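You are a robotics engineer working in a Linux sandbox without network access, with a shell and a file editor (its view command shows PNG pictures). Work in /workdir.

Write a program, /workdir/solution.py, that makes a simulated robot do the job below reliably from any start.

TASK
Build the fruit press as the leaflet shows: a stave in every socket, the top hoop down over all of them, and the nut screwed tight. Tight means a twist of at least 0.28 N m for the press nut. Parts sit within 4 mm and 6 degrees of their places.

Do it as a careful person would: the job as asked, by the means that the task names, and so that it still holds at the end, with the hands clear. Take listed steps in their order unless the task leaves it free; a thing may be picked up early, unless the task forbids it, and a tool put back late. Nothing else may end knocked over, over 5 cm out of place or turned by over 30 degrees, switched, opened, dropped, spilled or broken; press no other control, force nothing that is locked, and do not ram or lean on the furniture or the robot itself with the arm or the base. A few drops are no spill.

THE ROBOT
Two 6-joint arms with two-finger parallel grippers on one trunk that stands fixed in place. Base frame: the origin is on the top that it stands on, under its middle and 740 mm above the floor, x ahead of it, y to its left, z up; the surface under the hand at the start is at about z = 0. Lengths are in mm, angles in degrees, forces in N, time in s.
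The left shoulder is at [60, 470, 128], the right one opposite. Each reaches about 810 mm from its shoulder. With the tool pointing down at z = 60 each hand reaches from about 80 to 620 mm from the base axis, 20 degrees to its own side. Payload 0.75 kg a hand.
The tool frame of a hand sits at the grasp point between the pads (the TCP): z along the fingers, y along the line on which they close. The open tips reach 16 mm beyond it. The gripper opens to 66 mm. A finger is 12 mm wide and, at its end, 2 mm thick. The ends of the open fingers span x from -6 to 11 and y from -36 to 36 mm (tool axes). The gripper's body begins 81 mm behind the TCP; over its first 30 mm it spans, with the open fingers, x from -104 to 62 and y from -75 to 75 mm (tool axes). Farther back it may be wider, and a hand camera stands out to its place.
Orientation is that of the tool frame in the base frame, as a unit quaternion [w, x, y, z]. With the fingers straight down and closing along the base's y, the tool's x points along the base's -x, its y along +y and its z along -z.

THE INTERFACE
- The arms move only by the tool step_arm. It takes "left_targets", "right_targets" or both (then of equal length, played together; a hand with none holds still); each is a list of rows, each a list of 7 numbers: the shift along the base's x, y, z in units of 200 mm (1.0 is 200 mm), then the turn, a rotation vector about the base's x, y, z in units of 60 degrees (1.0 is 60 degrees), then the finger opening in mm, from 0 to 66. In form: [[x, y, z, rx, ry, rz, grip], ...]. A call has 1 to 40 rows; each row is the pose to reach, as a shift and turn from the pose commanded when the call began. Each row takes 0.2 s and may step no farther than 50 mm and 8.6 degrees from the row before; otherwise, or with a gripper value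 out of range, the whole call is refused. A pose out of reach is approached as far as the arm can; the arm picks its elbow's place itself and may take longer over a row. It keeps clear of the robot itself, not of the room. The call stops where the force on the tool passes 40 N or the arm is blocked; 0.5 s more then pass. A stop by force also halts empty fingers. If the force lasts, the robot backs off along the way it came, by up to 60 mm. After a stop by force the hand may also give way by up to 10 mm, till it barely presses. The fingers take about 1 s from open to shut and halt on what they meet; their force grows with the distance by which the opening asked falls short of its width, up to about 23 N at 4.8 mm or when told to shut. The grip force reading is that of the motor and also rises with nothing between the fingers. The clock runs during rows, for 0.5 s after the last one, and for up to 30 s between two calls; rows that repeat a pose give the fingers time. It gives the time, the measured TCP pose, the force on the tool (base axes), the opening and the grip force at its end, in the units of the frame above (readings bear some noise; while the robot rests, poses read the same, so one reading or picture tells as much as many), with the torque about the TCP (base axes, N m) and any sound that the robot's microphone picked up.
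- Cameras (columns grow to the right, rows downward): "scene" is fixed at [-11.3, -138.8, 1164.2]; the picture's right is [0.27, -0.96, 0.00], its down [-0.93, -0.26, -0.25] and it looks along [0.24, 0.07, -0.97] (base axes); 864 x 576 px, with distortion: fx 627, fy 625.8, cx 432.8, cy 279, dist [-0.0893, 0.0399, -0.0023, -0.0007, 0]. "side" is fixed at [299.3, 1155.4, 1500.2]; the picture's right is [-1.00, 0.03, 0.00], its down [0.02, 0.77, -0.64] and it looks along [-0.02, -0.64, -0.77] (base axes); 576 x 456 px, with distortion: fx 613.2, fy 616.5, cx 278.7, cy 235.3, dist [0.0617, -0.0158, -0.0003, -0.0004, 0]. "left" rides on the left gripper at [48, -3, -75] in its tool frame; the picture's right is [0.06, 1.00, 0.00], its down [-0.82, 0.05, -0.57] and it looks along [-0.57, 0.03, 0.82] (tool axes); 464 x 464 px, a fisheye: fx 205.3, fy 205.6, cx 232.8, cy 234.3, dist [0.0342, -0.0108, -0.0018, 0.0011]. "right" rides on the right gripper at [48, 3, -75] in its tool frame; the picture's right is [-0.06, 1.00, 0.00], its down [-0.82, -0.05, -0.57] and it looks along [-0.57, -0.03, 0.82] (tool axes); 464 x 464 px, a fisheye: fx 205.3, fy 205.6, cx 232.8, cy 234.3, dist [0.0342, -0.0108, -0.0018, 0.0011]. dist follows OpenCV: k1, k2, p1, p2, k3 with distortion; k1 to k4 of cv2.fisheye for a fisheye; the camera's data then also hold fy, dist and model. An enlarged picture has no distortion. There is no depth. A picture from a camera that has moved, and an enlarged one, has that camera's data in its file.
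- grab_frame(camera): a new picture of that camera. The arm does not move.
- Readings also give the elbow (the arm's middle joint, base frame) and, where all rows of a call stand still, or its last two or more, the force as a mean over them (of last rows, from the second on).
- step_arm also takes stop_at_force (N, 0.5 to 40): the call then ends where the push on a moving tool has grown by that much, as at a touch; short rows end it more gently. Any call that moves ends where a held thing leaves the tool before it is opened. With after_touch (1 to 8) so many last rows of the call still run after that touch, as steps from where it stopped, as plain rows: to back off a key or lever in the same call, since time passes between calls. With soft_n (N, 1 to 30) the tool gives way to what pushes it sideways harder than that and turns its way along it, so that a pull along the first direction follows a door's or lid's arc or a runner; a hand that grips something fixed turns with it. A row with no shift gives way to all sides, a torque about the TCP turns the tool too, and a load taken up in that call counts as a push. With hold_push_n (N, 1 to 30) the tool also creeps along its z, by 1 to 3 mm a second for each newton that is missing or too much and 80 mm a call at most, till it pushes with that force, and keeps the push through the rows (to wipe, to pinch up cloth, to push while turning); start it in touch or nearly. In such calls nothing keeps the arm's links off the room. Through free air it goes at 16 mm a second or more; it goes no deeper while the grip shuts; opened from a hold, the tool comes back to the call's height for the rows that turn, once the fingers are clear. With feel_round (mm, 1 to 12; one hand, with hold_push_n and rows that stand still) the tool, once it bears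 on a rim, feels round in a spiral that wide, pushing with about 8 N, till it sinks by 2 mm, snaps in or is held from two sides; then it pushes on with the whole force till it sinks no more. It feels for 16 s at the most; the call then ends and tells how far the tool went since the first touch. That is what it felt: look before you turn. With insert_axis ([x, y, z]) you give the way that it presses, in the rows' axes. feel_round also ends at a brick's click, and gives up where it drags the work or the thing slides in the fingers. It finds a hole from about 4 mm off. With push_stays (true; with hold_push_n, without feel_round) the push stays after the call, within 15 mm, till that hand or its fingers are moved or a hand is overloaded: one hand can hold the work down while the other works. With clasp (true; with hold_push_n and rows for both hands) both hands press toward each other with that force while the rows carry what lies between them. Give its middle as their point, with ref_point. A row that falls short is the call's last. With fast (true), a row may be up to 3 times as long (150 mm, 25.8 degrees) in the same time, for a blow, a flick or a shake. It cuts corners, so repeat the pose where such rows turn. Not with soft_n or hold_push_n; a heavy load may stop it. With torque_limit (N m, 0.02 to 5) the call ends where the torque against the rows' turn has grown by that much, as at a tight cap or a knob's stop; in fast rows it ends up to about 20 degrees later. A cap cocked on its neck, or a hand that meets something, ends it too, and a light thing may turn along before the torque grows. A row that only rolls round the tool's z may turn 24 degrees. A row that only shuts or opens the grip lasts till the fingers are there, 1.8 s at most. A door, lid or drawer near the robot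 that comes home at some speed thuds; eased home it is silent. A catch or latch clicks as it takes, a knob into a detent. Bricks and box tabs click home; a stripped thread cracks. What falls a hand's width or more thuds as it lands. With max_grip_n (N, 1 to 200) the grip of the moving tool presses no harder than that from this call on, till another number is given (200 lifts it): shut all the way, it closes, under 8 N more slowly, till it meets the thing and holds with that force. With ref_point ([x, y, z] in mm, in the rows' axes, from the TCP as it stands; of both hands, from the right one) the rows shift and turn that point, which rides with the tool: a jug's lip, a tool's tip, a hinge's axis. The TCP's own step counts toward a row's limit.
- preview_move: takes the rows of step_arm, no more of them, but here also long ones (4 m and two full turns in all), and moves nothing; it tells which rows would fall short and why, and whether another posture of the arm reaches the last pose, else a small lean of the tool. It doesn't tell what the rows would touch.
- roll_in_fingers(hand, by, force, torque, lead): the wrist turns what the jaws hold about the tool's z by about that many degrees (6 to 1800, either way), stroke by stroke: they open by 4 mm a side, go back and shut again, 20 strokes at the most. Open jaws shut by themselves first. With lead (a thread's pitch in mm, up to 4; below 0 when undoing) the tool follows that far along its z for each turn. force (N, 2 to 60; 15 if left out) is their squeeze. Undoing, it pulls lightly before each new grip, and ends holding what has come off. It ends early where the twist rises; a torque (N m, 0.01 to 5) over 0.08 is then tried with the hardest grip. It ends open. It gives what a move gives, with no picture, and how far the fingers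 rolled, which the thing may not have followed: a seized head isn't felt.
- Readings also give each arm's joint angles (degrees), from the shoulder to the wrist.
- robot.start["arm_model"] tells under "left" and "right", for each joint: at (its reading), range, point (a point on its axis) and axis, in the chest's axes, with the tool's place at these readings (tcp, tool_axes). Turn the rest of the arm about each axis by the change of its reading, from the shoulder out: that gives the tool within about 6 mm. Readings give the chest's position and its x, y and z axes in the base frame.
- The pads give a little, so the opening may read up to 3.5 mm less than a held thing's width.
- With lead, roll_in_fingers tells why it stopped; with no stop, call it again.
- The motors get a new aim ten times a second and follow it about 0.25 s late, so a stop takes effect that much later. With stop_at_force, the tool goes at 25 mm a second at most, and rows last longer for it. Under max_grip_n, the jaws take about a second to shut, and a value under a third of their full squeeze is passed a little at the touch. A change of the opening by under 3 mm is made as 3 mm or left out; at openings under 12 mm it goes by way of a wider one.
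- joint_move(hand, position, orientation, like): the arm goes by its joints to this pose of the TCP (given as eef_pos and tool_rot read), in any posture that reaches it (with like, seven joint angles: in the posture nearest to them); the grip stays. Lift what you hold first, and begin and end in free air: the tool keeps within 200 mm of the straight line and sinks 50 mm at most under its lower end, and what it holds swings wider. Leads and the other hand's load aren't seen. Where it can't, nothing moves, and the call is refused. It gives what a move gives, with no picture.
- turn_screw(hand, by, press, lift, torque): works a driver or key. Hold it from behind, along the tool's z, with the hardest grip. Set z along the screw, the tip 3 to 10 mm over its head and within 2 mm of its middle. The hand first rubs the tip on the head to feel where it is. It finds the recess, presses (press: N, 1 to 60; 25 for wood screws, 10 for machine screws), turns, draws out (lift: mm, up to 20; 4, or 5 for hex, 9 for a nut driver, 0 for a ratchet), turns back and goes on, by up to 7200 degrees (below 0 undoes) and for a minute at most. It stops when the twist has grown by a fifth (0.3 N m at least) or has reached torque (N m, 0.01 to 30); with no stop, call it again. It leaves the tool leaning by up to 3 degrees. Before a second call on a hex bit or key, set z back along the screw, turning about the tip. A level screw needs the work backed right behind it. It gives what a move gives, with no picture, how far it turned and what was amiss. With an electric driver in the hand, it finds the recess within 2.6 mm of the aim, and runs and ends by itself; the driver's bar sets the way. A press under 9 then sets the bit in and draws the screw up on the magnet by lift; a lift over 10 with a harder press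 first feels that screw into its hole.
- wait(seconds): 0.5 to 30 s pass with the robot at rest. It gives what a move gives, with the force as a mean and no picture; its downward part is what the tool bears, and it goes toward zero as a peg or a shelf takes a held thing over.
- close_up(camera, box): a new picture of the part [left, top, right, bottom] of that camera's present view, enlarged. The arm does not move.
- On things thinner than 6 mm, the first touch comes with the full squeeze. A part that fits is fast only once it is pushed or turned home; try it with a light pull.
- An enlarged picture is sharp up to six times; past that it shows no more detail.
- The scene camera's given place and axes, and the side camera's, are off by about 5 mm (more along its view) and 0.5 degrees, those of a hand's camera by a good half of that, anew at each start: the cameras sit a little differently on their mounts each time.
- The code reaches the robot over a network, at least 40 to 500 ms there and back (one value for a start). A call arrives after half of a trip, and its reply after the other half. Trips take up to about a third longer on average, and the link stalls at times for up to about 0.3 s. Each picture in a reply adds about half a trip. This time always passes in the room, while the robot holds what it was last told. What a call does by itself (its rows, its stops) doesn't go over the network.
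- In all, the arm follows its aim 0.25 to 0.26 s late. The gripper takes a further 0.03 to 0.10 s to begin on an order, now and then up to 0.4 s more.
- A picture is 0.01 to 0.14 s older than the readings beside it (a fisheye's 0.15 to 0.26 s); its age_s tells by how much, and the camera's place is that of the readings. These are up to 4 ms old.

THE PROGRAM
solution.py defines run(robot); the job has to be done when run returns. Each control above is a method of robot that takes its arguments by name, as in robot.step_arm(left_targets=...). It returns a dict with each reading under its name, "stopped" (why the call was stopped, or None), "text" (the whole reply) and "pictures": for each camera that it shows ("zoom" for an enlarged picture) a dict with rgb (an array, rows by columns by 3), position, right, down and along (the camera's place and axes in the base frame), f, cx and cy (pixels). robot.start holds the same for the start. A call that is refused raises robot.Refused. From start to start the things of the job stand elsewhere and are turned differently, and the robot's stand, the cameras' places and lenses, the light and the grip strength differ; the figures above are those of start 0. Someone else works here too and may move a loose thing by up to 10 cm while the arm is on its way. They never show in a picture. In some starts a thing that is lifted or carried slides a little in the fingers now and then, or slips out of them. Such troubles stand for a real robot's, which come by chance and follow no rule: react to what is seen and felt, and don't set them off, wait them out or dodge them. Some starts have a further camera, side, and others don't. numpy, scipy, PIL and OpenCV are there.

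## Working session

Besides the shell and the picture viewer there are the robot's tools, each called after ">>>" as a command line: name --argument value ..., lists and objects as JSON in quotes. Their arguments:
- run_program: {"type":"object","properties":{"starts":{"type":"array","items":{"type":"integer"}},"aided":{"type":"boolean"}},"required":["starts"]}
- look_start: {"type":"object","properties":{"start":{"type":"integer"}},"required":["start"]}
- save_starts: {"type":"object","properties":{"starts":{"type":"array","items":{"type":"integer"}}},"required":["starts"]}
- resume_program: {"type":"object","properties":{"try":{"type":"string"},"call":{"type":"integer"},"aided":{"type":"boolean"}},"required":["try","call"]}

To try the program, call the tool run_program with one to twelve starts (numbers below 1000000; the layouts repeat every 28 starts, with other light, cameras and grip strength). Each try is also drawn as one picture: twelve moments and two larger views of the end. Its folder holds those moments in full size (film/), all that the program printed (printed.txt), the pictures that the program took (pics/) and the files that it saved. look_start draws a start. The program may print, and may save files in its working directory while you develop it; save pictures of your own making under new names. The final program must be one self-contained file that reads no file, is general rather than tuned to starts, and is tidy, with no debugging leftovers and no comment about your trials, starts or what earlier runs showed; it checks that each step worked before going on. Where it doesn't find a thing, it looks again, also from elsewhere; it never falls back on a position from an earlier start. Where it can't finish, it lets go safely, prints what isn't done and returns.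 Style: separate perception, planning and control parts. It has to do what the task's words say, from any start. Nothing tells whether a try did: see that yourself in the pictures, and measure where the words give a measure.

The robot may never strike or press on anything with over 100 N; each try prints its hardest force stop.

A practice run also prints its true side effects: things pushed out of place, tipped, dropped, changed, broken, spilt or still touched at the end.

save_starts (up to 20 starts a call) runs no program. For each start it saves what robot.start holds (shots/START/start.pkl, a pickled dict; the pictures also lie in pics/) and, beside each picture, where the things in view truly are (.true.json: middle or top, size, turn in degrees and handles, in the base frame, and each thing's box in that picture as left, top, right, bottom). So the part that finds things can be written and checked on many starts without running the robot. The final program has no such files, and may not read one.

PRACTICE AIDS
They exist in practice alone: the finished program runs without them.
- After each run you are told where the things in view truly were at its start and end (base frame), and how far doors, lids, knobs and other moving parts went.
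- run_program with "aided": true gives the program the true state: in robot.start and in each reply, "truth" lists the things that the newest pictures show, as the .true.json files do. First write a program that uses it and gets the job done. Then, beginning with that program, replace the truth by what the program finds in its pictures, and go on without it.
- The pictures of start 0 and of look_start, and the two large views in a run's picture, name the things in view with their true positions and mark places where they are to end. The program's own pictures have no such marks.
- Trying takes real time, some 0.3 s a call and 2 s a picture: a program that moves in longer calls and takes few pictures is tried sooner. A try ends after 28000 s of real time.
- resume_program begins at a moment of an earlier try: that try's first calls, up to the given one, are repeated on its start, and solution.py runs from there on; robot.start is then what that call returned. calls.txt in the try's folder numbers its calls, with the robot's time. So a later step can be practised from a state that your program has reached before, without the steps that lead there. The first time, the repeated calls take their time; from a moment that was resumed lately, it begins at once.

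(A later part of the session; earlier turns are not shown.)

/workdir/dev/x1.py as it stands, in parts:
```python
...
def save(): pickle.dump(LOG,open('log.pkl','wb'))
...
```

>>> run_program --starts '[565000,448421,128861,697293,141410,21504,937670,162718,402676,590012]'

```text
start 565000: the program ran to its end; ended at 1247 s after 605 calls; force stops 0; side effects: none; picture: runs/043_start565000/film.png
truly, at the start (base frame, mm): strainer disc middle [241.0, -60.0, 8.0], turned -94.0 degrees; lower hoop middle [442.0, 601.0, 10.0], turned 70.0 degrees; top hoop middle [59.0, -234.0, 10.0], turned 14.0 degrees; oak stave middle [331.0, 303.0, 61.0], turned 3.0 degrees; oak stave middle [376.0, 305.0, 61.0], turned 3.0 degrees; oak stave middle [421.0, 308.0, 61.0], turned 3.0 degrees; oak stave middle [466.0, 310.0, 61.0], turned 3.0 degrees; oak stave middle [511.0, 313.0, 61.0], turned 3.0 degrees; oak stave middle [238.0, 403.0, 61.0], turned 9.0 degrees; oak stave middle [282.0, 409.0, 61.0], turned 9.0 degrees; oak stave middle [327.0, 416.0, 61.0], turned 9.0 degrees; oak stave middle [371.0, 423.0, 61.0], turned 9.0 degrees; oak stave middle [416.0, 429.0, 61.0], turned 9.0 degrees; press plate middle [427.0, -242.0, 13.0], turned -31.0 degrees; press block middle [358.0, -122.0, 20.0], turned -42.0 degrees; press block middle [94.0, -42.0, 20.0], turned 105.0 degrees
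truly, at the end (base frame, mm): strainer disc middle [310.0, 130.0, 48.0], turned -81.0 degrees; lower hoop middle [310.0, 130.0, 72.0], turned -54.0 degrees; top hoop middle [310.0, 131.0, 144.0], turned -120.0 degrees; oak stave middle [328.0, 75.0, 95.0], turned 108.0 degrees; oak stave middle [357.0, 96.0, 95.0], turned -36.0 degrees; oak stave middle [368.0, 130.0, 95.0], turned 0.0 degrees; oak stave middle [328.0, 185.0, 95.0], turned 72.0 degrees; oak stave middle [263.0, 96.0, 95.0], turned 36.0 degrees; oak stave middle [263.0, 164.0, 95.0], turned -36.0 degrees; oak stave middle [293.0, 185.0, 95.0], turned 108.0 degrees; oak stave middle [357.0, 164.0, 95.0], turned 36.0 degrees; oak stave middle [292.0, 75.0, 95.0], turned 72.0 degrees; oak stave middle [252.0, 130.0, 95.0], turned 0.0 degrees; press plate middle [311.0, 130.0, 68.0], turned 7.0 degrees; press block middle [310.0, 129.0, 138.0], turned -1.0 degrees; press block middle [308.0, 129.0, 99.0], turned 90.0 degrees
The press is built and its nut is tight.

start 448421: the program ran to its end; ended at 1430 s after 631 calls; force stops 0; side effects: none; picture: runs/043_start448421/film.png
truly, at the start (base frame, mm): strainer disc middle [133.0, -128.0, 8.0], turned -63.0 degrees; lower hoop middle [544.0, 293.0, 10.0], turned -90.0 degrees; top hoop middle [380.0, -345.0, 10.0], turned 117.0 degrees; oak stave middle [109.0, 88.0, 61.0], turned 33.0 degrees; oak stave middle [147.0, 113.0, 61.0], turned 33.0 degrees; oak stave middle [185.0, 137.0, 61.0], turned 33.0 degrees; oak stave middle [223.0, 161.0, 61.0], turned 33.0 degrees; oak stave middle [261.0, 186.0, 61.0], turned 33.0 degrees; oak stave middle [208.0, 268.0, 61.0], turned 2.0 degrees; oak stave middle [253.0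, 269.0, 61.0], turned 2.0 degrees; oak stave middle [298.0, 271.0, 61.0], turned 2.0 degrees; oak stave middle [343.0, 272.0, 61.0], turned 2.0 degrees; oak stave middle [388.0, 274.0, 61.0], turned 2.0 degrees; press plate middle [462.0, 34.0, 13.0], turned 125.0 degrees; press block middle [63.0, -275.0, 20.0], turned -137.0 degrees; press block middle [354.0, -144.0, 20.0], turned -71.0 degrees
truly, at the end (base frame, mm): strainer disc middle [310.0, 30.0, 48.0], turned -37.0 degrees; lower hoop middle [310.0, 30.0, 72.0], turned -106.0 degrees; top hoop middle [311.0, 31.0, 144.0], turned 131.0 degrees; oak stave middle [357.0, -4.0, 95.0], turned -36.0 degrees; oak stave middle [328.0, -24.0, 95.0], turned -72.0 degrees; oak stave middle [357.0, 64.0, 95.0], turned 36.0 degrees; oak stave middle [328.0, 85.0, 95.0], turned 72.0 degrees; oak stave middle [368.0, 30.0, 95.0], turned 1.0 degrees; oak stave middle [293.0, -25.0, 95.0], turned 72.0 degrees; oak stave middle [292.0, 86.0, 95.0], turned 108.0 degrees; oak stave middle [263.0, 64.0, 95.0], turned -36.0 degrees; oak stave middle [264.0, -4.0, 95.0], turned 36.0 degrees; oak stave middle [252.0, 30.0, 95.0], turned 0.0 degrees; press plate middle [311.0, 29.0, 68.0], turned 92.0 degrees; press block middle [309.0, 31.0, 138.0], turned 0.0 degrees; press block middle [309.0, 30.0, 99.0], turned -90.0 degrees
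Setback: the press nut has moved
Setback: no arm can bring a press nut to its place
The press is built and its nut is tight.

start 128861: the program ran to its end; ended at 1257 s after 591 calls; force stops 0; side effects: none; picture: runs/043_start128861/film.png
truly, at the start (base frame, mm): strainer disc middle [132.0, -171.0, 8.0], turned -85.0 degrees; lower hoop middle [526.0, 258.0, 10.0], turned -127.0 degrees; top hoop middle [303.0, -613.0, 10.0], turned 78.0 degrees; oak stave middle [112.0, 30.0, 61.0], turned -1.0 degrees; oak stave middle [157.0, 30.0, 61.0], turned -1.0 degrees; oak stave middle [202.0, 29.0, 61.0], turned -1.0 degrees; oak stave middle [247.0, 29.0, 61.0], turned -1.0 degrees; oak stave middle [292.0, 28.0, 61.0], turned -1.0 degrees; oak stave middle [149.0, 148.0, 61.0], turned -11.0 degrees; oak stave middle [193.0, 140.0, 61.0], turned -11.0 degrees; oak stave middle [237.0, 131.0, 61.0], turned -11.0 degrees; oak stave middle [282.0, 123.0, 61.0], turned -11.0 degrees; oak stave middle [326.0, 115.0, 61.0], turned -11.0 degrees; press plate middle [387.0, -325.0, 13.0], turned 99.0 degrees; press block middle [43.0, -302.0, 20.0], turned -56.0 degrees; press block middle [203.0, -289.0, 20.0], turned 151.0 degrees
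truly, at the end (base frame, mm): strainer disc middle [309.0, -120.0, 48.0], turned -98.0 degrees; lower hoop middle [311.0, -121.0, 72.0], turned -128.0 degrees; top hoop middle [309.0, -119.0, 144.0], turned 168.0 degrees; oak stave middle [328.0, -65.0, 95.0], turned -108.0 degrees; oak stave middle [357.0, -86.0, 95.0], turned 36.0 degrees; oak stave middle [368.0, -120.0, 95.0], turned 0.0 degrees; oak stave middle [328.0, -175.0, 95.0], turned -72.0 degrees; oak stave middle [357.0, -154.0, 95.0], turned -36.0 degrees; oak stave middle [263.0, -154.0, 95.0], turned 36.0 degrees; oak stave middle [292.0, -175.0, 95.0], turned -108.0 degrees; oak stave middle [252.0, -120.0, 95.0], turned 0.0 degrees; oak stave middle [292.0, -65.0, 95.0], turned -72.0 degrees; oak stave middle [263.0, -86.0, 95.0], turned -36.0 degrees; press plate middle [310.0, -121.0, 68.0], turned 128.0 degrees; press block middle [309.0, -119.0, 138.0], turned -180.0 degrees; press block middle [310.0, -119.0, 99.0], turned -88.0 degrees
The press is built and its nut is tight.

start 697293: the program ran to its end; ended at 1359 s after 630 calls; force stops 0; side effects: none; picture: runs/043_start697293/film.png
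truly, at the start (base frame, mm): strainer disc middle [475.0, -46.0, 8.0], turned 95.0 degrees; lower hoop middle [355.0, 307.0, 10.0], turned 103.0 degrees; top hoop middle [416.0, -504.0, 10.0], turned 168.0 degrees; oak stave middle [109.0, -15.0, 61.0], turned 12.0 degrees; oak stave middle [153.0, -6.0, 61.0], turned 12.0 degrees; oak stave middle [198.0, 3.0, 61.0], turned 12.0 degrees; oak stave middle [242.0, 12.0, 61.0], turned 12.0 degrees; oak stave middle [286.0, 21.0, 61.0], turned 12.0 degrees; oak stave middle [284.0, 134.0, 61.0], turned 7.0 degrees; oak stave middle [329.0, 139.0, 61.0], turned 7.0 degrees; oak stave middle [373.0, 145.0, 61.0], turned 7.0 degrees; oak stave middle [418.0, 150.0, 61.0], turned 7.0 degrees; oak stave middle [463.0, 155.0, 61.0], turned 7.0 degrees; press plate middle [408.0, -296.0, 13.0], turned 64.0 degrees; press block middle [163.0, -135.0, 20.0], turned -62.0 degrees; press block middle [226.0, -436.0, 20.0], turned -8.0 degrees
truly, at the end (base frame, mm): strainer disc middle [309.0, -120.0, 48.0], turned 111.0 degrees; lower hoop middle [311.0, -120.0, 72.0], turned -32.0 degrees; top hoop middle [309.0, -119.0, 144.0], turned -131.0 degrees; oak stave middle [357.0, -86.0, 95.0], turned 36.0 degrees; oak stave middle [328.0, -65.0, 95.0], turned -108.0 degrees; oak stave middle [368.0, -120.0, 95.0], turned 0.0 degrees; oak stave middle [328.0, -175.0, 95.0], turned -72.0 degrees; oak stave middle [357.0, -154.0, 95.0], turned -36.0 degrees; oak stave middle [263.0, -155.0, 95.0], turned 36.0 degrees; oak stave middle [292.0, -175.0, 95.0], turned -108.0 degrees; oak stave middle [252.0, -120.0, 95.0], turned 0.0 degrees; oak stave middle [263.0, -86.0, 95.0], turned -36.0 degrees; oak stave middle [292.0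, -65.0, 95.0], turned -72.0 degrees; press plate middle [310.0, -120.0, 68.0], turned 93.0 degrees; press block middle [310.0, -120.0, 138.0], turned -179.0 degrees; press block middle [311.0, -121.0, 99.0], turned 92.0 degrees
The press is built and its nut is tight.

start 141410: the program ran to its end; ended at 1282 s after 674 calls; force stops 0; side effects: none; picture: runs/043_start141410/film.png
truly, at the start (base frame, mm): strainer disc middle [103.0, -240.0, 8.0], turned -167.0 degrees; lower hoop middle [448.0, 347.0, 10.0], turned 142.0 degrees; top hoop middle [389.0, -473.0, 10.0], turned 95.0 degrees; oak stave middle [347.0, 96.0, 61.0], turned -19.0 degrees; oak stave middle [390.0, 81.0, 61.0], turned -19.0 degrees; oak stave middle [432.0, 66.0, 61.0], turned -19.0 degrees; oak stave middle [475.0, 51.0, 61.0], turned -19.0 degrees; oak stave middle [517.0, 36.0, 61.0], turned -19.0 degrees; oak stave middle [308.0, 190.0, 61.0], turned -1.0 degrees; oak stave middle [353.0, 189.0, 61.0], turned -1.0 degrees; oak stave middle [398.0, 188.0, 61.0], turned -1.0 degrees; oak stave middle [443.0, 187.0, 61.0], turned -1.0 degrees; oak stave middle [488.0, 185.0, 61.0], turned -1.0 degrees; press plate middle [385.0, -296.0, 13.0], turned -150.0 degrees; press block middle [259.0, -236.0, 20.0], turned -123.0 degrees; press block middle [188.0, -352.0, 20.0], turned 25.0 degrees
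truly, at the end (base frame, mm): strainer disc middle [310.0, -71.0, 48.0], turned 174.0 degrees; lower hoop middle [310.0, -71.0, 72.0], turned 23.0 degrees; top hoop middle [308.0, -69.0, 144.0], turned 143.0 degrees; oak stave middle [328.0, -124.0, 95.0], turned -72.0 degrees; oak stave middle [367.0, -70.0, 95.0], turned 0.0 degrees; oak stave middle [356.0, -103.0, 95.0], turned -36.0 degrees; oak stave middle [292.0, -125.0, 95.0], turned -108.0 degrees; oak stave middle [262.0, -36.0, 95.0], turned -36.0 degrees; oak stave middle [357.0, -36.0, 95.0], turned 36.0 degrees; oak stave middle [328.0, -15.0, 95.0], turned 72.0 degrees; oak stave middle [292.0, -14.0, 95.0], turned 108.0 degrees; oak stave middle [252.0, -70.0, 95.0], turned 0.0 degrees; oak stave middle [263.0, -105.0, 95.0], turned 36.0 degrees; press plate middle [311.0, -69.0, 68.0], turned -106.0 degrees; press block middle [311.0, -70.0, 99.0], turned -94.0 degrees; press block middle [309.0, -69.0, 138.0], turned 0.0 degrees
Setback: no arm can bring a press block to its place
Setback: no arm can bring a press block to its place
Setback: no arm can bring a press block to its place
Not done: a press block does not seem to sit properly

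start 21504: the program ran to its end; ended at 1385 s after 589 calls; force stops 0; side effects: none; picture: runs/043_start21504/film.png
truly, at the start (base frame, mm): strainer disc middle [209.0, -312.0, 8.0], turned 72.0 degrees; lower hoop middle [566.0, 356.0, 10.0], turned -77.0 degrees; top hoop middle [383.0, -408.0, 10.0], turned 129.0 degrees; oak stave middle [266.0, 167.0, 61.0], turned 6.0 degrees; oak stave middle [311.0, 171.0, 61.0], turned 6.0 degrees; oak stave middle [356.0, 176.0, 61.0], turned 6.0 degrees; oak stave middle [401.0, 180.0, 61.0], turned 6.0 degrees; oak stave middle [446.0, 185.0, 61.0], turned 6.0 degrees; oak stave middle [197.0, 261.0, 61.0], turned -3.0 degrees; oak stave middle [242.0, 258.0, 61.0], turned -3.0 degrees; oak stave middle [287.0, 256.0, 61.0], turned -3.0 degrees; oak stave middle [331.0, 254.0, 61.0], turned -3.0 degrees; oak stave middle [376.0, 251.0, 61.0], turned -3.0 degrees; press plate middle [133.0, -102.0, 13.0], turned 142.0 degrees; press block middle [136.0, 21.0, 20.0], turned -13.0 degrees; press block middle [462.0, -159.0, 20.0], turned -115.0 degrees
truly, at the end (base frame, mm): strainer disc middle [310.0, 29.0, 48.0], turned -7.0 degrees; lower hoop middle [309.0, 31.0, 72.0], turned -152.0 degrees; top hoop middle [310.0, 30.0, 144.0], turned 144.0 degrees; oak stave middle [328.0, -25.0, 95.0], turned -72.0 degrees; oak stave middle [368.0, 30.0, 95.0], turned 0.0 degrees; oak stave middle [357.0, 64.0, 95.0], turned 36.0 degrees; oak stave middle [293.0, -25.0, 95.0], turned 72.0 degrees; oak stave middle [263.0, -4.0, 95.0], turned 36.0 degrees; oak stave middle [328.0, 85.0, 95.0], turned 72.0 degrees; oak stave middle [292.0, 85.0, 95.0], turned 108.0 degrees; oak stave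 middle [263.0, 64.0, 95.0], turned -36.0 degrees; oak stave middle [252.0, 30.0, 95.0], turned 0.0 degrees; oak stave middle [357.0, -5.0, 95.0], turned -36.0 degrees; press plate middle [311.0, 29.0, 68.0], turned 174.0 degrees; press block middle [309.0, 29.0, 99.0], turned -90.0 degrees; press block middle [309.0, 30.0, 138.0], turned -180.0 degrees
The press is built and its nut is tight.

start 937670: the program ran to its end; ended at 1359 s after 630 calls; force stops 0; side effects: none; picture: runs/043_start937670/film.png
truly, at the start (base frame, mm): strainer disc middle [221.0, -60.0, 8.0], turned -99.0 degrees; lower hoop middle [454.0, 479.0, 10.0], turned -43.0 degrees; top hoop middle [312.0, -254.0, 10.0], turned 87.0 degrees; oak stave middle [153.0, 244.0, 61.0], turned -1.0 degrees; oak stave middle [198.0, 243.0, 61.0], turned -1.0 degrees; oak stave middle [243.0, 242.0, 61.0], turned -1.0 degrees; oak stave middle [288.0, 241.0, 61.0], turned -1.0 degrees; oak stave middle [333.0, 240.0, 61.0], turned -1.0 degrees; oak stave middle [220.0, 340.0, 61.0], turned -3.0 degrees; oak stave middle [265.0, 338.0, 61.0], turned -3.0 degrees; oak stave middle [310.0, 335.0, 61.0], turned -3.0 degrees; oak stave middle [355.0, 333.0, 61.0], turned -3.0 degrees; oak stave middle [400.0, 330.0, 61.0], turned -3.0 degrees; press plate middle [382.0, -55.0, 13.0], turned 160.0 degrees; press block middle [10.0, -89.0, 20.0], turned 169.0 degrees; press block middle [69.0, -247.0, 20.0], turned 160.0 degrees
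truly, at the end (base frame, mm): strainer disc middle [310.0, 80.0, 48.0], turned -80.0 degrees; lower hoop middle [310.0, 79.0, 72.0], turned -148.0 degrees; top hoop middle [310.0, 81.0, 144.0], turned 160.0 degrees; oak stave middle [357.0, 45.0, 95.0], turned -36.0 degrees; oak stave middle [368.0, 80.0, 95.0], turned 0.0 degrees; oak stave middle [328.0, 135.0, 95.0], turned 72.0 degrees; oak stave middle [357.0, 114.0, 95.0], turned 36.0 degrees; oak stave middle [292.0, 135.0, 95.0], turned 108.0 degrees; oak stave middle [292.0, 25.0, 95.0], turned 72.0 degrees; oak stave middle [263.0, 114.0, 95.0], turned -36.0 degrees; oak stave middle [252.0, 80.0, 95.0], turned 0.0 degrees; oak stave middle [263.0, 46.0, 95.0], turned 36.0 degrees; oak stave middle [327.0, 25.0, 95.0], turned -71.0 degrees; press plate middle [311.0, 81.0, 68.0], turned 145.0 degrees; press block middle [311.0, 78.0, 138.0], turned -1.0 degrees; press block middle [311.0, 79.0, 99.0], turned 90.0 degrees
The press is built and its nut is tight.

start 162718: the program ran to its end; ended at 1630 s after 834 calls; force stops 0; side effects: none; picture: runs/043_start162718/film.png
truly, at the start (base frame, mm): strainer disc middle [103.0, -240.0, 8.0], turned -167.0 degrees; lower hoop middle [448.0, 347.0, 10.0], turned 142.0 degrees; top hoop middle [389.0, -473.0, 10.0], turned 95.0 degrees; oak stave middle [347.0, 96.0, 61.0], turned -19.0 degrees; oak stave middle [390.0, 81.0, 61.0], turned -19.0 degrees; oak stave middle [432.0, 66.0, 61.0], turned -19.0 degrees; oak stave middle [475.0, 51.0, 61.0], turned -19.0 degrees; oak stave middle [517.0, 36.0, 61.0], turned -19.0 degrees; oak stave middle [308.0, 190.0, 61.0], turned -1.0 degrees; oak stave middle [353.0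, 189.0, 61.0], turned -1.0 degrees; oak stave middle [398.0, 188.0, 61.0], turned -1.0 degrees; oak stave middle [443.0, 187.0, 61.0], turned -1.0 degrees; oak stave middle [488.0, 185.0, 61.0], turned -1.0 degrees; press plate middle [385.0, -296.0, 13.0], turned -150.0 degrees; press block middle [259.0, -236.0, 20.0], turned -123.0 degrees; press block middle [188.0, -352.0, 20.0], turned 25.0 degrees
truly, at the end (base frame, mm): strainer disc middle [310.0, -70.0, 48.0], turned 169.0 degrees; lower hoop middle [310.0, -71.0, 72.0], turned 27.0 degrees; top hoop middle [310.0, -70.0, 144.0], turned 141.0 degrees; oak stave middle [328.0, -125.0, 95.0], turned -71.0 degrees; oak stave middle [368.0, -70.0, 95.0], turned 0.0 degrees; oak stave middle [357.0, -104.0, 95.0], turned -36.0 degrees; oak stave middle [293.0, -125.0, 95.0], turned -108.0 degrees; oak stave middle [263.0, -36.0, 95.0], turned -36.0 degrees; oak stave middle [357.0, -36.0, 95.0], turned 36.0 degrees; oak stave middle [328.0, -15.0, 95.0], turned 72.0 degrees; oak stave middle [292.0, -15.0, 95.0], turned 108.0 degrees; oak stave middle [252.0, -70.0, 95.0], turned 0.0 degrees; oak stave middle [263.0, -105.0, 95.0], turned 36.0 degrees; press plate middle [310.0, -70.0, 68.0], turned -117.0 degrees; press block middle [310.0, -69.0, 99.0], turned -92.0 degrees; press block middle [309.0, -69.0, 138.0], turned 0.0 degrees
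Setback: the stave is not seen where it should be
The press is built and its nut is tight.

start 402676: the program ran to its end; ended at 1370 s after 677 calls; force stops 0; side effects: none; picture: runs/043_start402676/film.png
truly, at the start (base frame, mm): strainer disc middle [355.0, -226.0, 8.0], turned 159.0 degrees; lower hoop middle [370.0, 381.0, 10.0], turned -11.0 degrees; top hoop middle [240.0, -507.0, 10.0], turned -112.0 degrees; oak stave middle [181.0, 101.0, 61.0], turned -2.0 degrees; oak stave middle [226.0, 100.0, 61.0], turned -2.0 degrees; oak stave middle [271.0, 99.0, 61.0], turned -2.0 degrees; oak stave middle [316.0, 98.0, 61.0], turned -2.0 degrees; oak stave middle [361.0, 96.0, 61.0], turned -2.0 degrees; oak stave middle [160.0, 180.0, 61.0], turned 0.0 degrees; oak stave middle [205.0, 180.0, 61.0], turned 0.0 degrees; oak stave middle [250.0, 180.0, 61.0], turned 0.0 degrees; oak stave middle [295.0, 180.0, 61.0], turned 0.0 degrees; oak stave middle [340.0, 180.0, 61.0], turned 0.0 degrees; press plate middle [135.0, -203.0, 13.0], turned -143.0 degrees; press block middle [386.0, -354.0, 20.0], turned -128.0 degrees; press block middle [198.0, -329.0, 20.0], turned -53.0 degrees
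truly, at the end (base frame, mm): strainer disc middle [260.0, -70.0, 48.0], turned 173.0 degrees; lower hoop middle [259.0, -69.0, 72.0], turned 5.0 degrees; top hoop middle [259.0, -71.0, 144.0], turned -67.0 degrees; oak stave middle [277.0, -125.0, 95.0], turned -72.0 degrees; oak stave middle [318.0, -70.0, 95.0], turned -1.0 degrees; oak stave middle [307.0, -104.0, 95.0], turned -36.0 degrees; oak stave middle [242.0, -126.0, 95.0], turned -108.0 degrees; oak stave middle [213.0, -105.0, 95.0], turned 36.0 degrees; oak stave middle [307.0, -37.0, 95.0], turned 36.0 degrees; oak stave middle [278.0, -16.0, 95.0], turned 72.0 degrees; oak stave middle [243.0, -15.0, 95.0], turned 108.0 degrees; oak stave middle [202.0, -70.0, 95.0], turned 0.0 degrees; oak stave middle [213.0, -36.0, 95.0], turned -36.0 degrees; press plate middle [260.0, -69.0, 68.0], turned -157.0 degrees; press block middle [259.0, -69.0, 99.0], turned -92.0 degrees; press block middle [259.0, -69.0, 138.0], turned -180.0 degrees
The press is built and its nut is tight.

start 590012: the program ran to its end; ended at 1457 s after 626 calls; force stops 0; side effects: none; picture: runs/043_start590012/film.png
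truly, at the start (base frame, mm): strainer disc middle [244.0, -84.0, 8.0], turned 33.0 degrees; lower hoop middle [406.0, 633.0, 10.0], turned -107.0 degrees; top hoop middle [394.0, -270.0, 10.0], turned -121.0 degrees; oak stave middle [285.0, 302.0, 61.0], turned -13.0 degrees; oak stave middle [329.0, 293.0, 61.0], turned -13.0 degrees; oak stave middle [373.0, 283.0, 61.0], turned -13.0 degrees; oak stave middle [417.0, 273.0, 61.0], turned -13.0 degrees; oak stave middle [461.0, 263.0, 61.0], turned -13.0 degrees; oak stave middle [292.0, 384.0, 61.0], turned 3.0 degrees; oak stave middle [337.0, 386.0, 61.0], turned 3.0 degrees; oak stave middle [382.0, 388.0, 61.0], turned 3.0 degrees; oak stave middle [427.0, 390.0, 61.0], turned 3.0 degrees; oak stave middle [472.0, 393.0, 61.0], turned 3.0 degrees; press plate middle [445.0, 6.0, 13.0], turned 97.0 degrees; press block middle [131.0, 89.0, 20.0], turned 28.0 degrees; press block middle [157.0, -215.0, 20.0], turned 27.0 degrees
truly, at the end (base frame, mm): strainer disc middle [310.0, 129.0, 48.0], turned 54.0 degrees; lower hoop middle [309.0, 130.0, 72.0], turned -142.0 degrees; top hoop middle [310.0, 130.0, 144.0], turned -179.0 degrees; oak stave middle [328.0, 74.0, 95.0], turned 108.0 degrees; oak stave middle [357.0, 96.0, 95.0], turned -36.0 degrees; oak stave middle [357.0, 164.0, 95.0], turned 36.0 degrees; oak stave middle [263.0, 164.0, 95.0], turned -36.0 degrees; oak stave middle [263.0, 95.0, 95.0], turned 36.0 degrees; oak stave middle [328.0, 185.0, 95.0], turned 72.0 degrees; oak stave middle [368.0, 130.0, 95.0], turned 0.0 degrees; oak stave middle [292.0, 185.0, 95.0], turned 108.0 degrees; oak stave middle [293.0, 75.0, 95.0], turned 72.0 degrees; oak stave middle [252.0, 130.0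, 95.0], turned 0.0 degrees; press plate middle [310.0, 129.0, 68.0], turned 94.0 degrees; press block middle [309.0, 130.0, 99.0], turned 90.0 degrees; press block middle [310.0, 128.0, 138.0], turned 180.0 degrees
Setback: the right arm was stopped: stopped in row 16 (right hand): the held thing left the tool; the commanded pose is now the measured one
Setback: the left arm was stopped: out of reach
The press is built and its nut is tight.
```

```bash
cd /workdir; md5sum solution.py runs/043_start565000/solution.py; python3 - <<'E'
import glob
from PIL import Image, ImageDraw
order=[565000,448421,128861,697293,141410,21504,937670,162718,402676,590012]
W=Image.new('RGB',(400*5,400*2))
for i,s in enumerate(order):
    p=sorted(glob.glob(f'runs/043_start{s}/pics/*zoom*.png'))[-1]
    im=Image.open(p).convert('RGB').resize((400,400)); ImageDraw.Draw(im).text((4,4),str(s),fill=(255,255,0)); W.paste(im,(i%5*400,i//5*400))
W.save('v/a.png')
E
ls runs/043_start141410/film
```

```text
55663c07f7becf1a1a81f08fa3ecac10  solution.py
55663c07f7becf1a1a81f08fa3ecac10  runs/043_start565000/solution.py
00_0s.png
01_29s.png
02_88s.png
03_144s.png
04_219s.png
05_308s.png
06_489s.png
07_678s.png
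08_830s.png
09_907s.png
10_1129s.png
11_1282s.png
```

View /workdir/v/a.png

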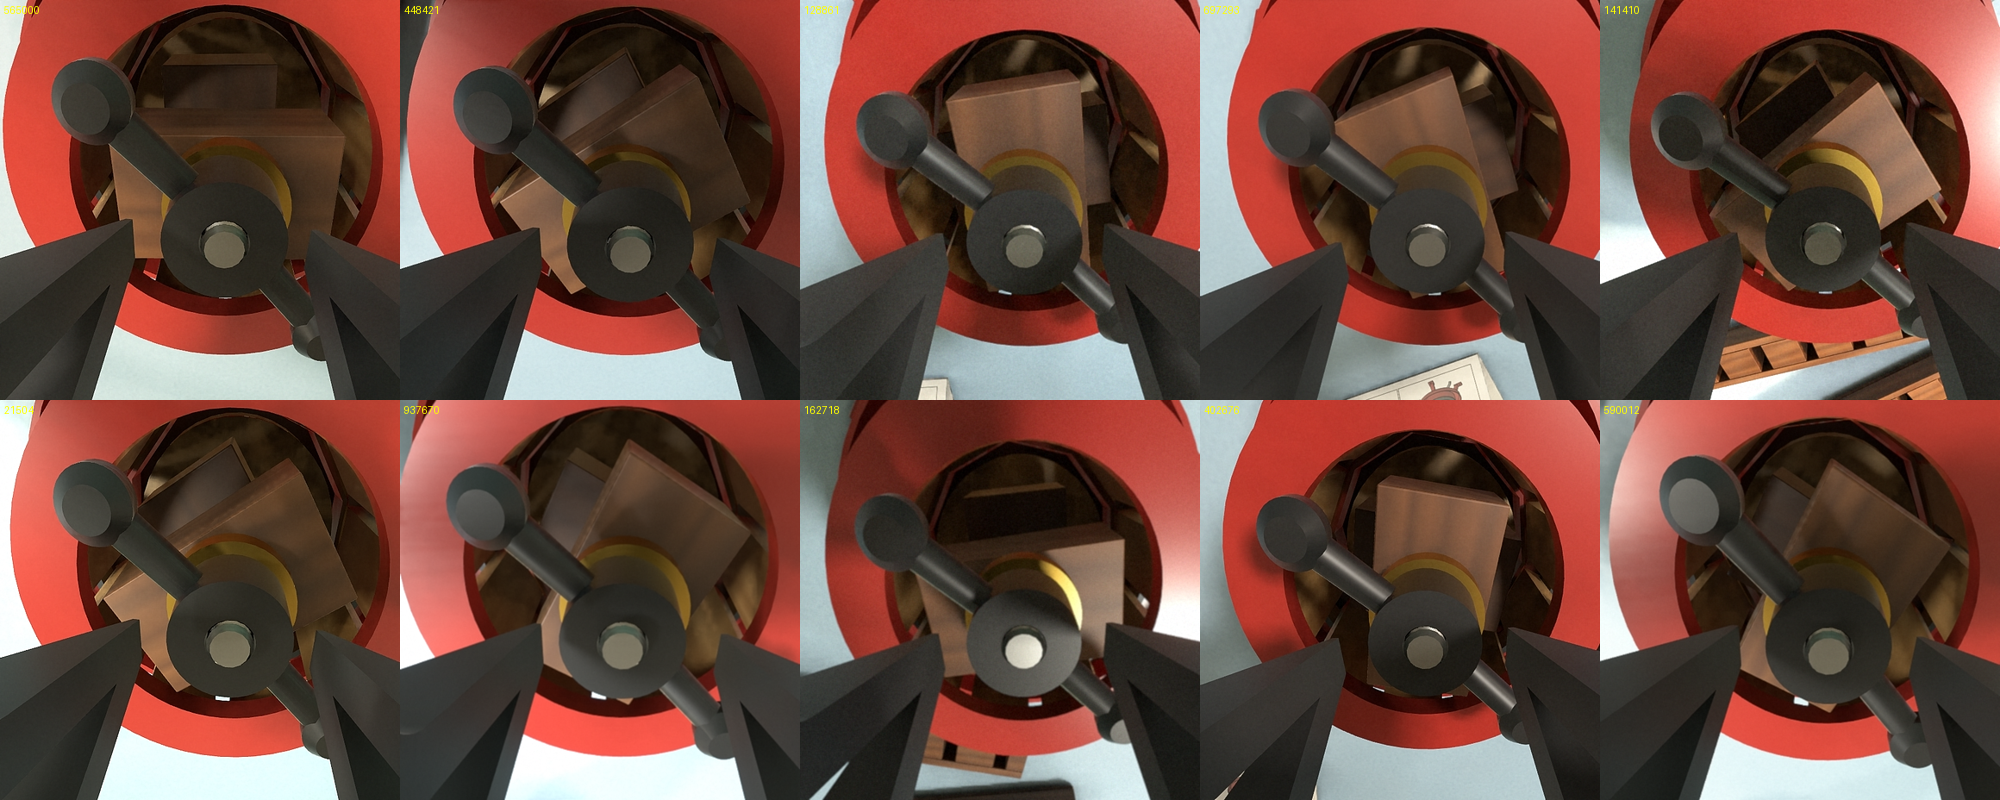

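View /workdir/runs/043_start141410/film.png

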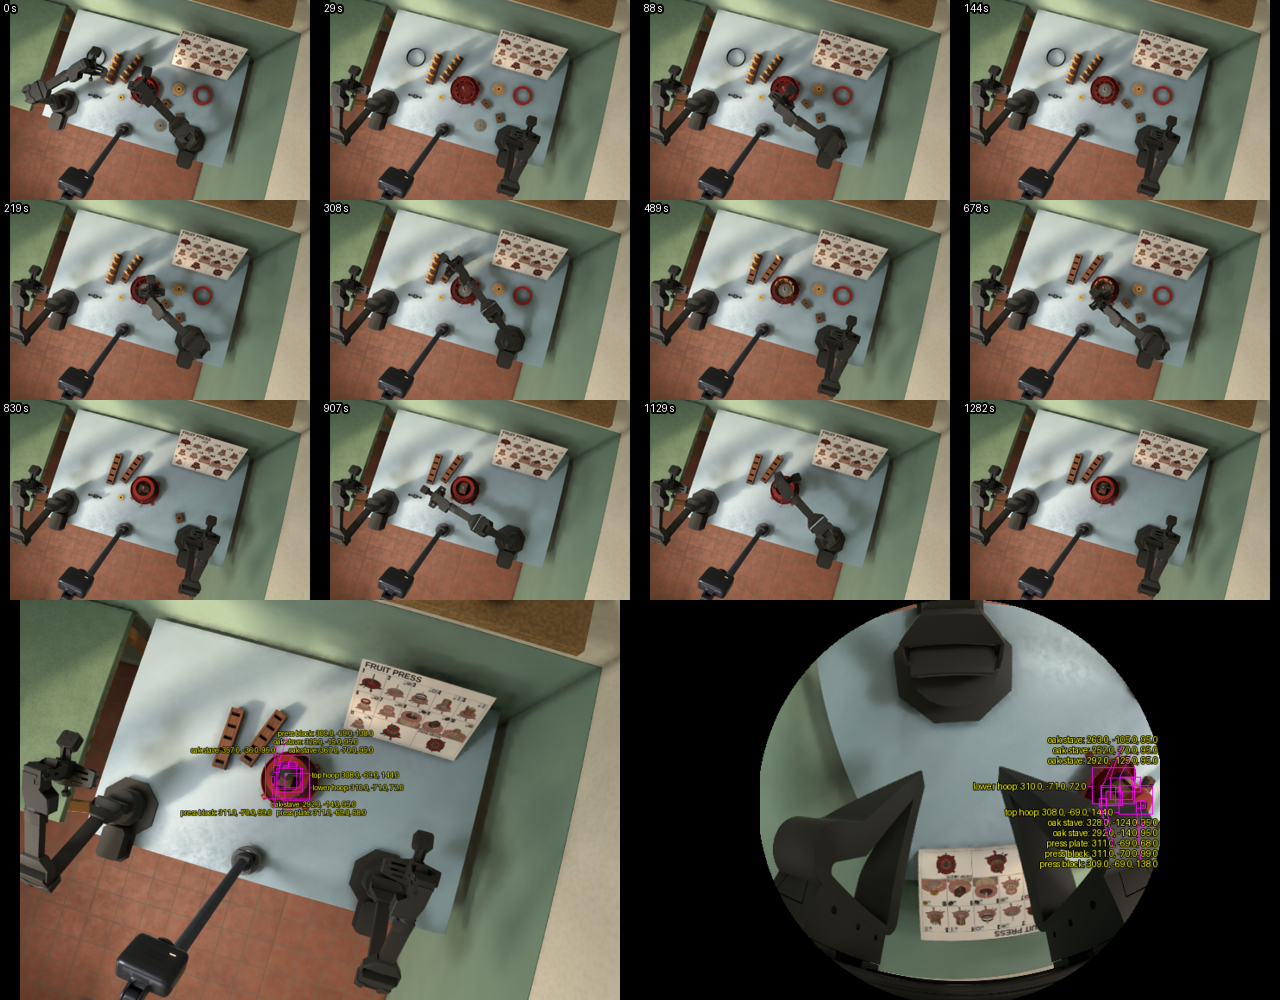

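```bash
cd /workdir; grep -nE "open\(|pickle|truth|imwrite|\.save\(|TODO|debug|start [0-9]|runs/" solution.py; python3 -m pyflakes solution.py 2>&1 | head; grep -n "print(" solution.py; wc -l solution.py; for s in 162718 590012 448421; do echo "== $s"; ls runs/043_start$s/pics | grep 'scene.png' | tr '\n' ' '; echo; grep -n grab_frame runs/043_start$s/calls.txt | wc -l; done; python3 - <<'E'
import glob
from PIL import Image, ImageDraw
W=Image.new('RGB',(576*3,384*3))
for j,s in enumerate((162718,590012,448421)):
    ps=[p for p in sorted(glob.glob(f'runs/043_start{s}/pics/*_scene.png')) if '/000_' not in p]
    for i,p in enumerate(ps[:2]+ps[2:][-1:]):
        im=Image.open(p).convert('RGB').resize((576,384)); ImageDraw.Draw(im).text((4,4),f'{s} {p[-13:]}',fill=(255,255,0)); W.paste(im,(i*576,j*384))
W.save('v/b.png')
E
```

```text
python3.13: No module named pyflakes
1221:def footprint(kind):
1618:        taken = [(footprint(thing.kind), thing.pose) for thing in self.known() if is_upright(thing.pose)]
2657:                print(f"Setback: {setback}")
2747:        print(f"Stopped: {setback}")
2750:    print("\n".join(f"Not done: {item}" for item in builder.undone()) or "The press is built and its nut is tight.")
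2750 solution.py
== 162718
000_scene.png 007_scene.png 209_scene.png 216_scene.png 
36
== 590012
000_scene.png 006_scene.png 482_scene.png 485_scene.png 539_scene.png 
33
== 448421
000_scene.png 006_scene.png 566_scene.png 568_scene.png 
30
```

View /workdir/v/b.png

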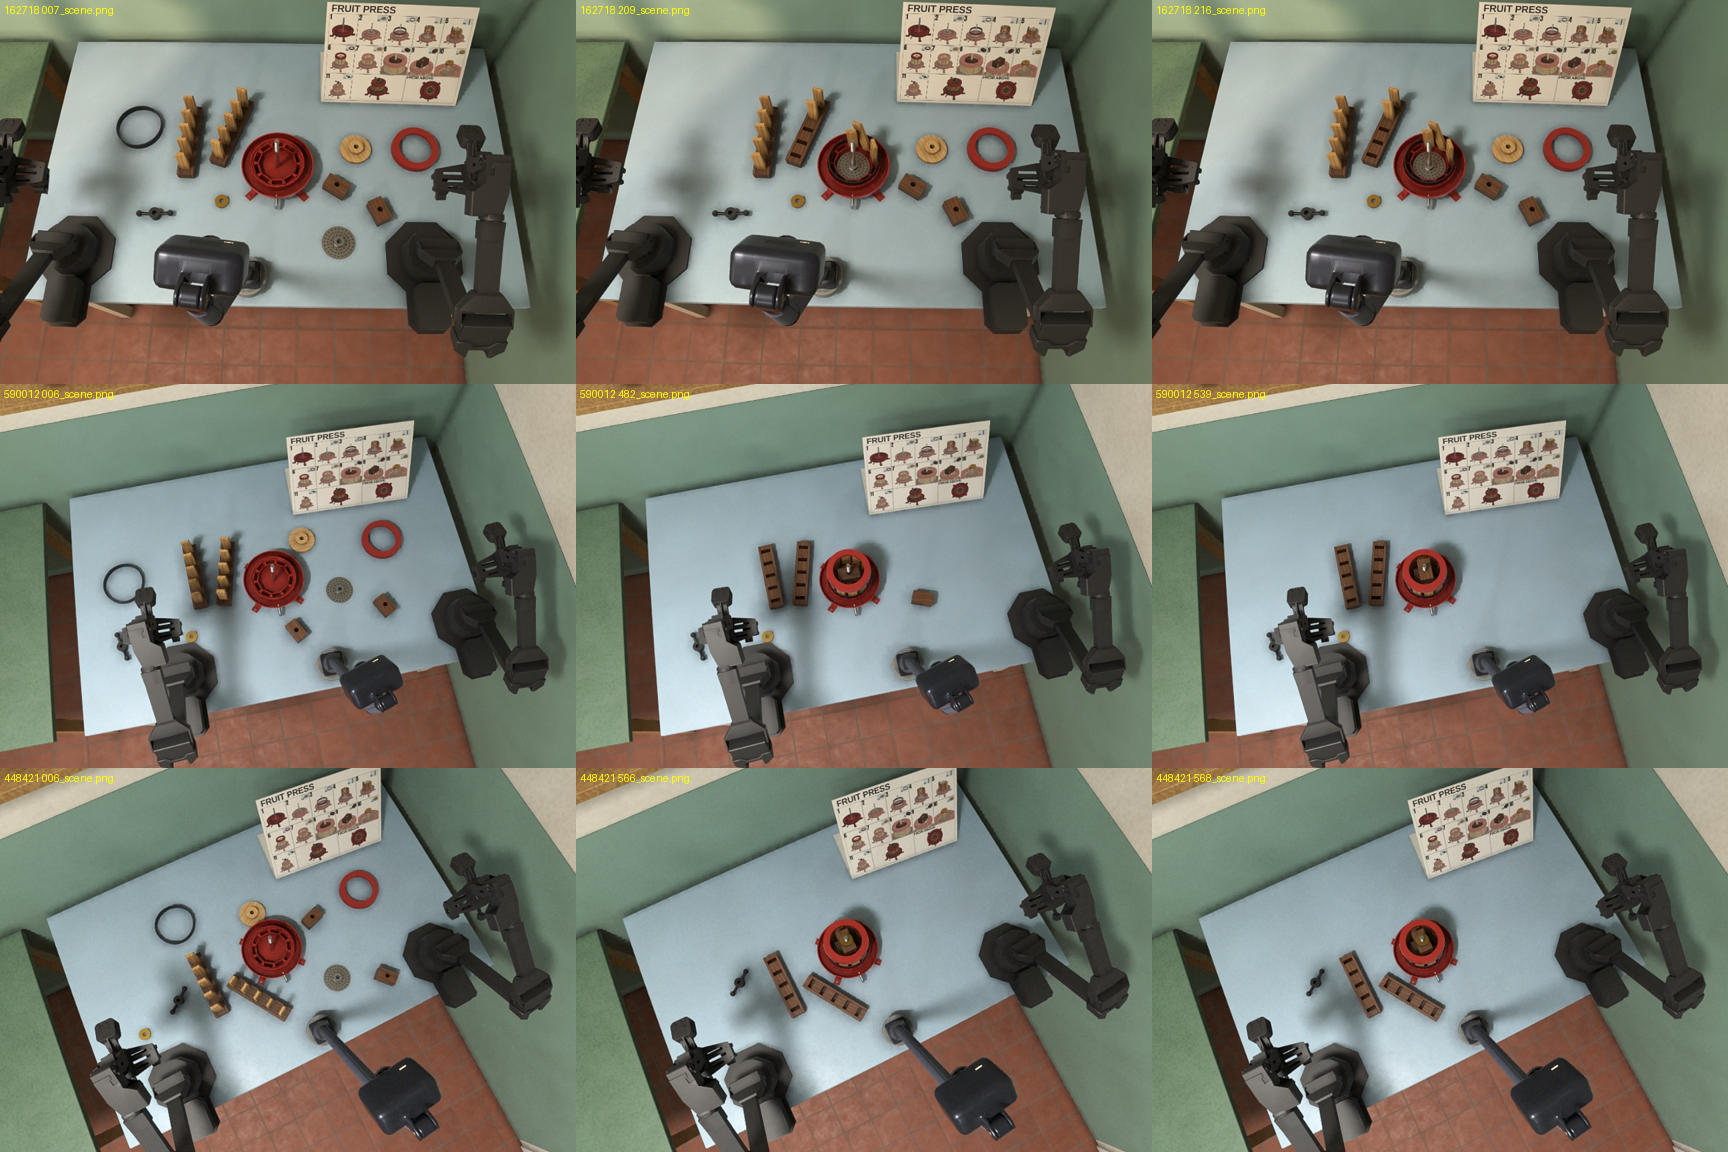

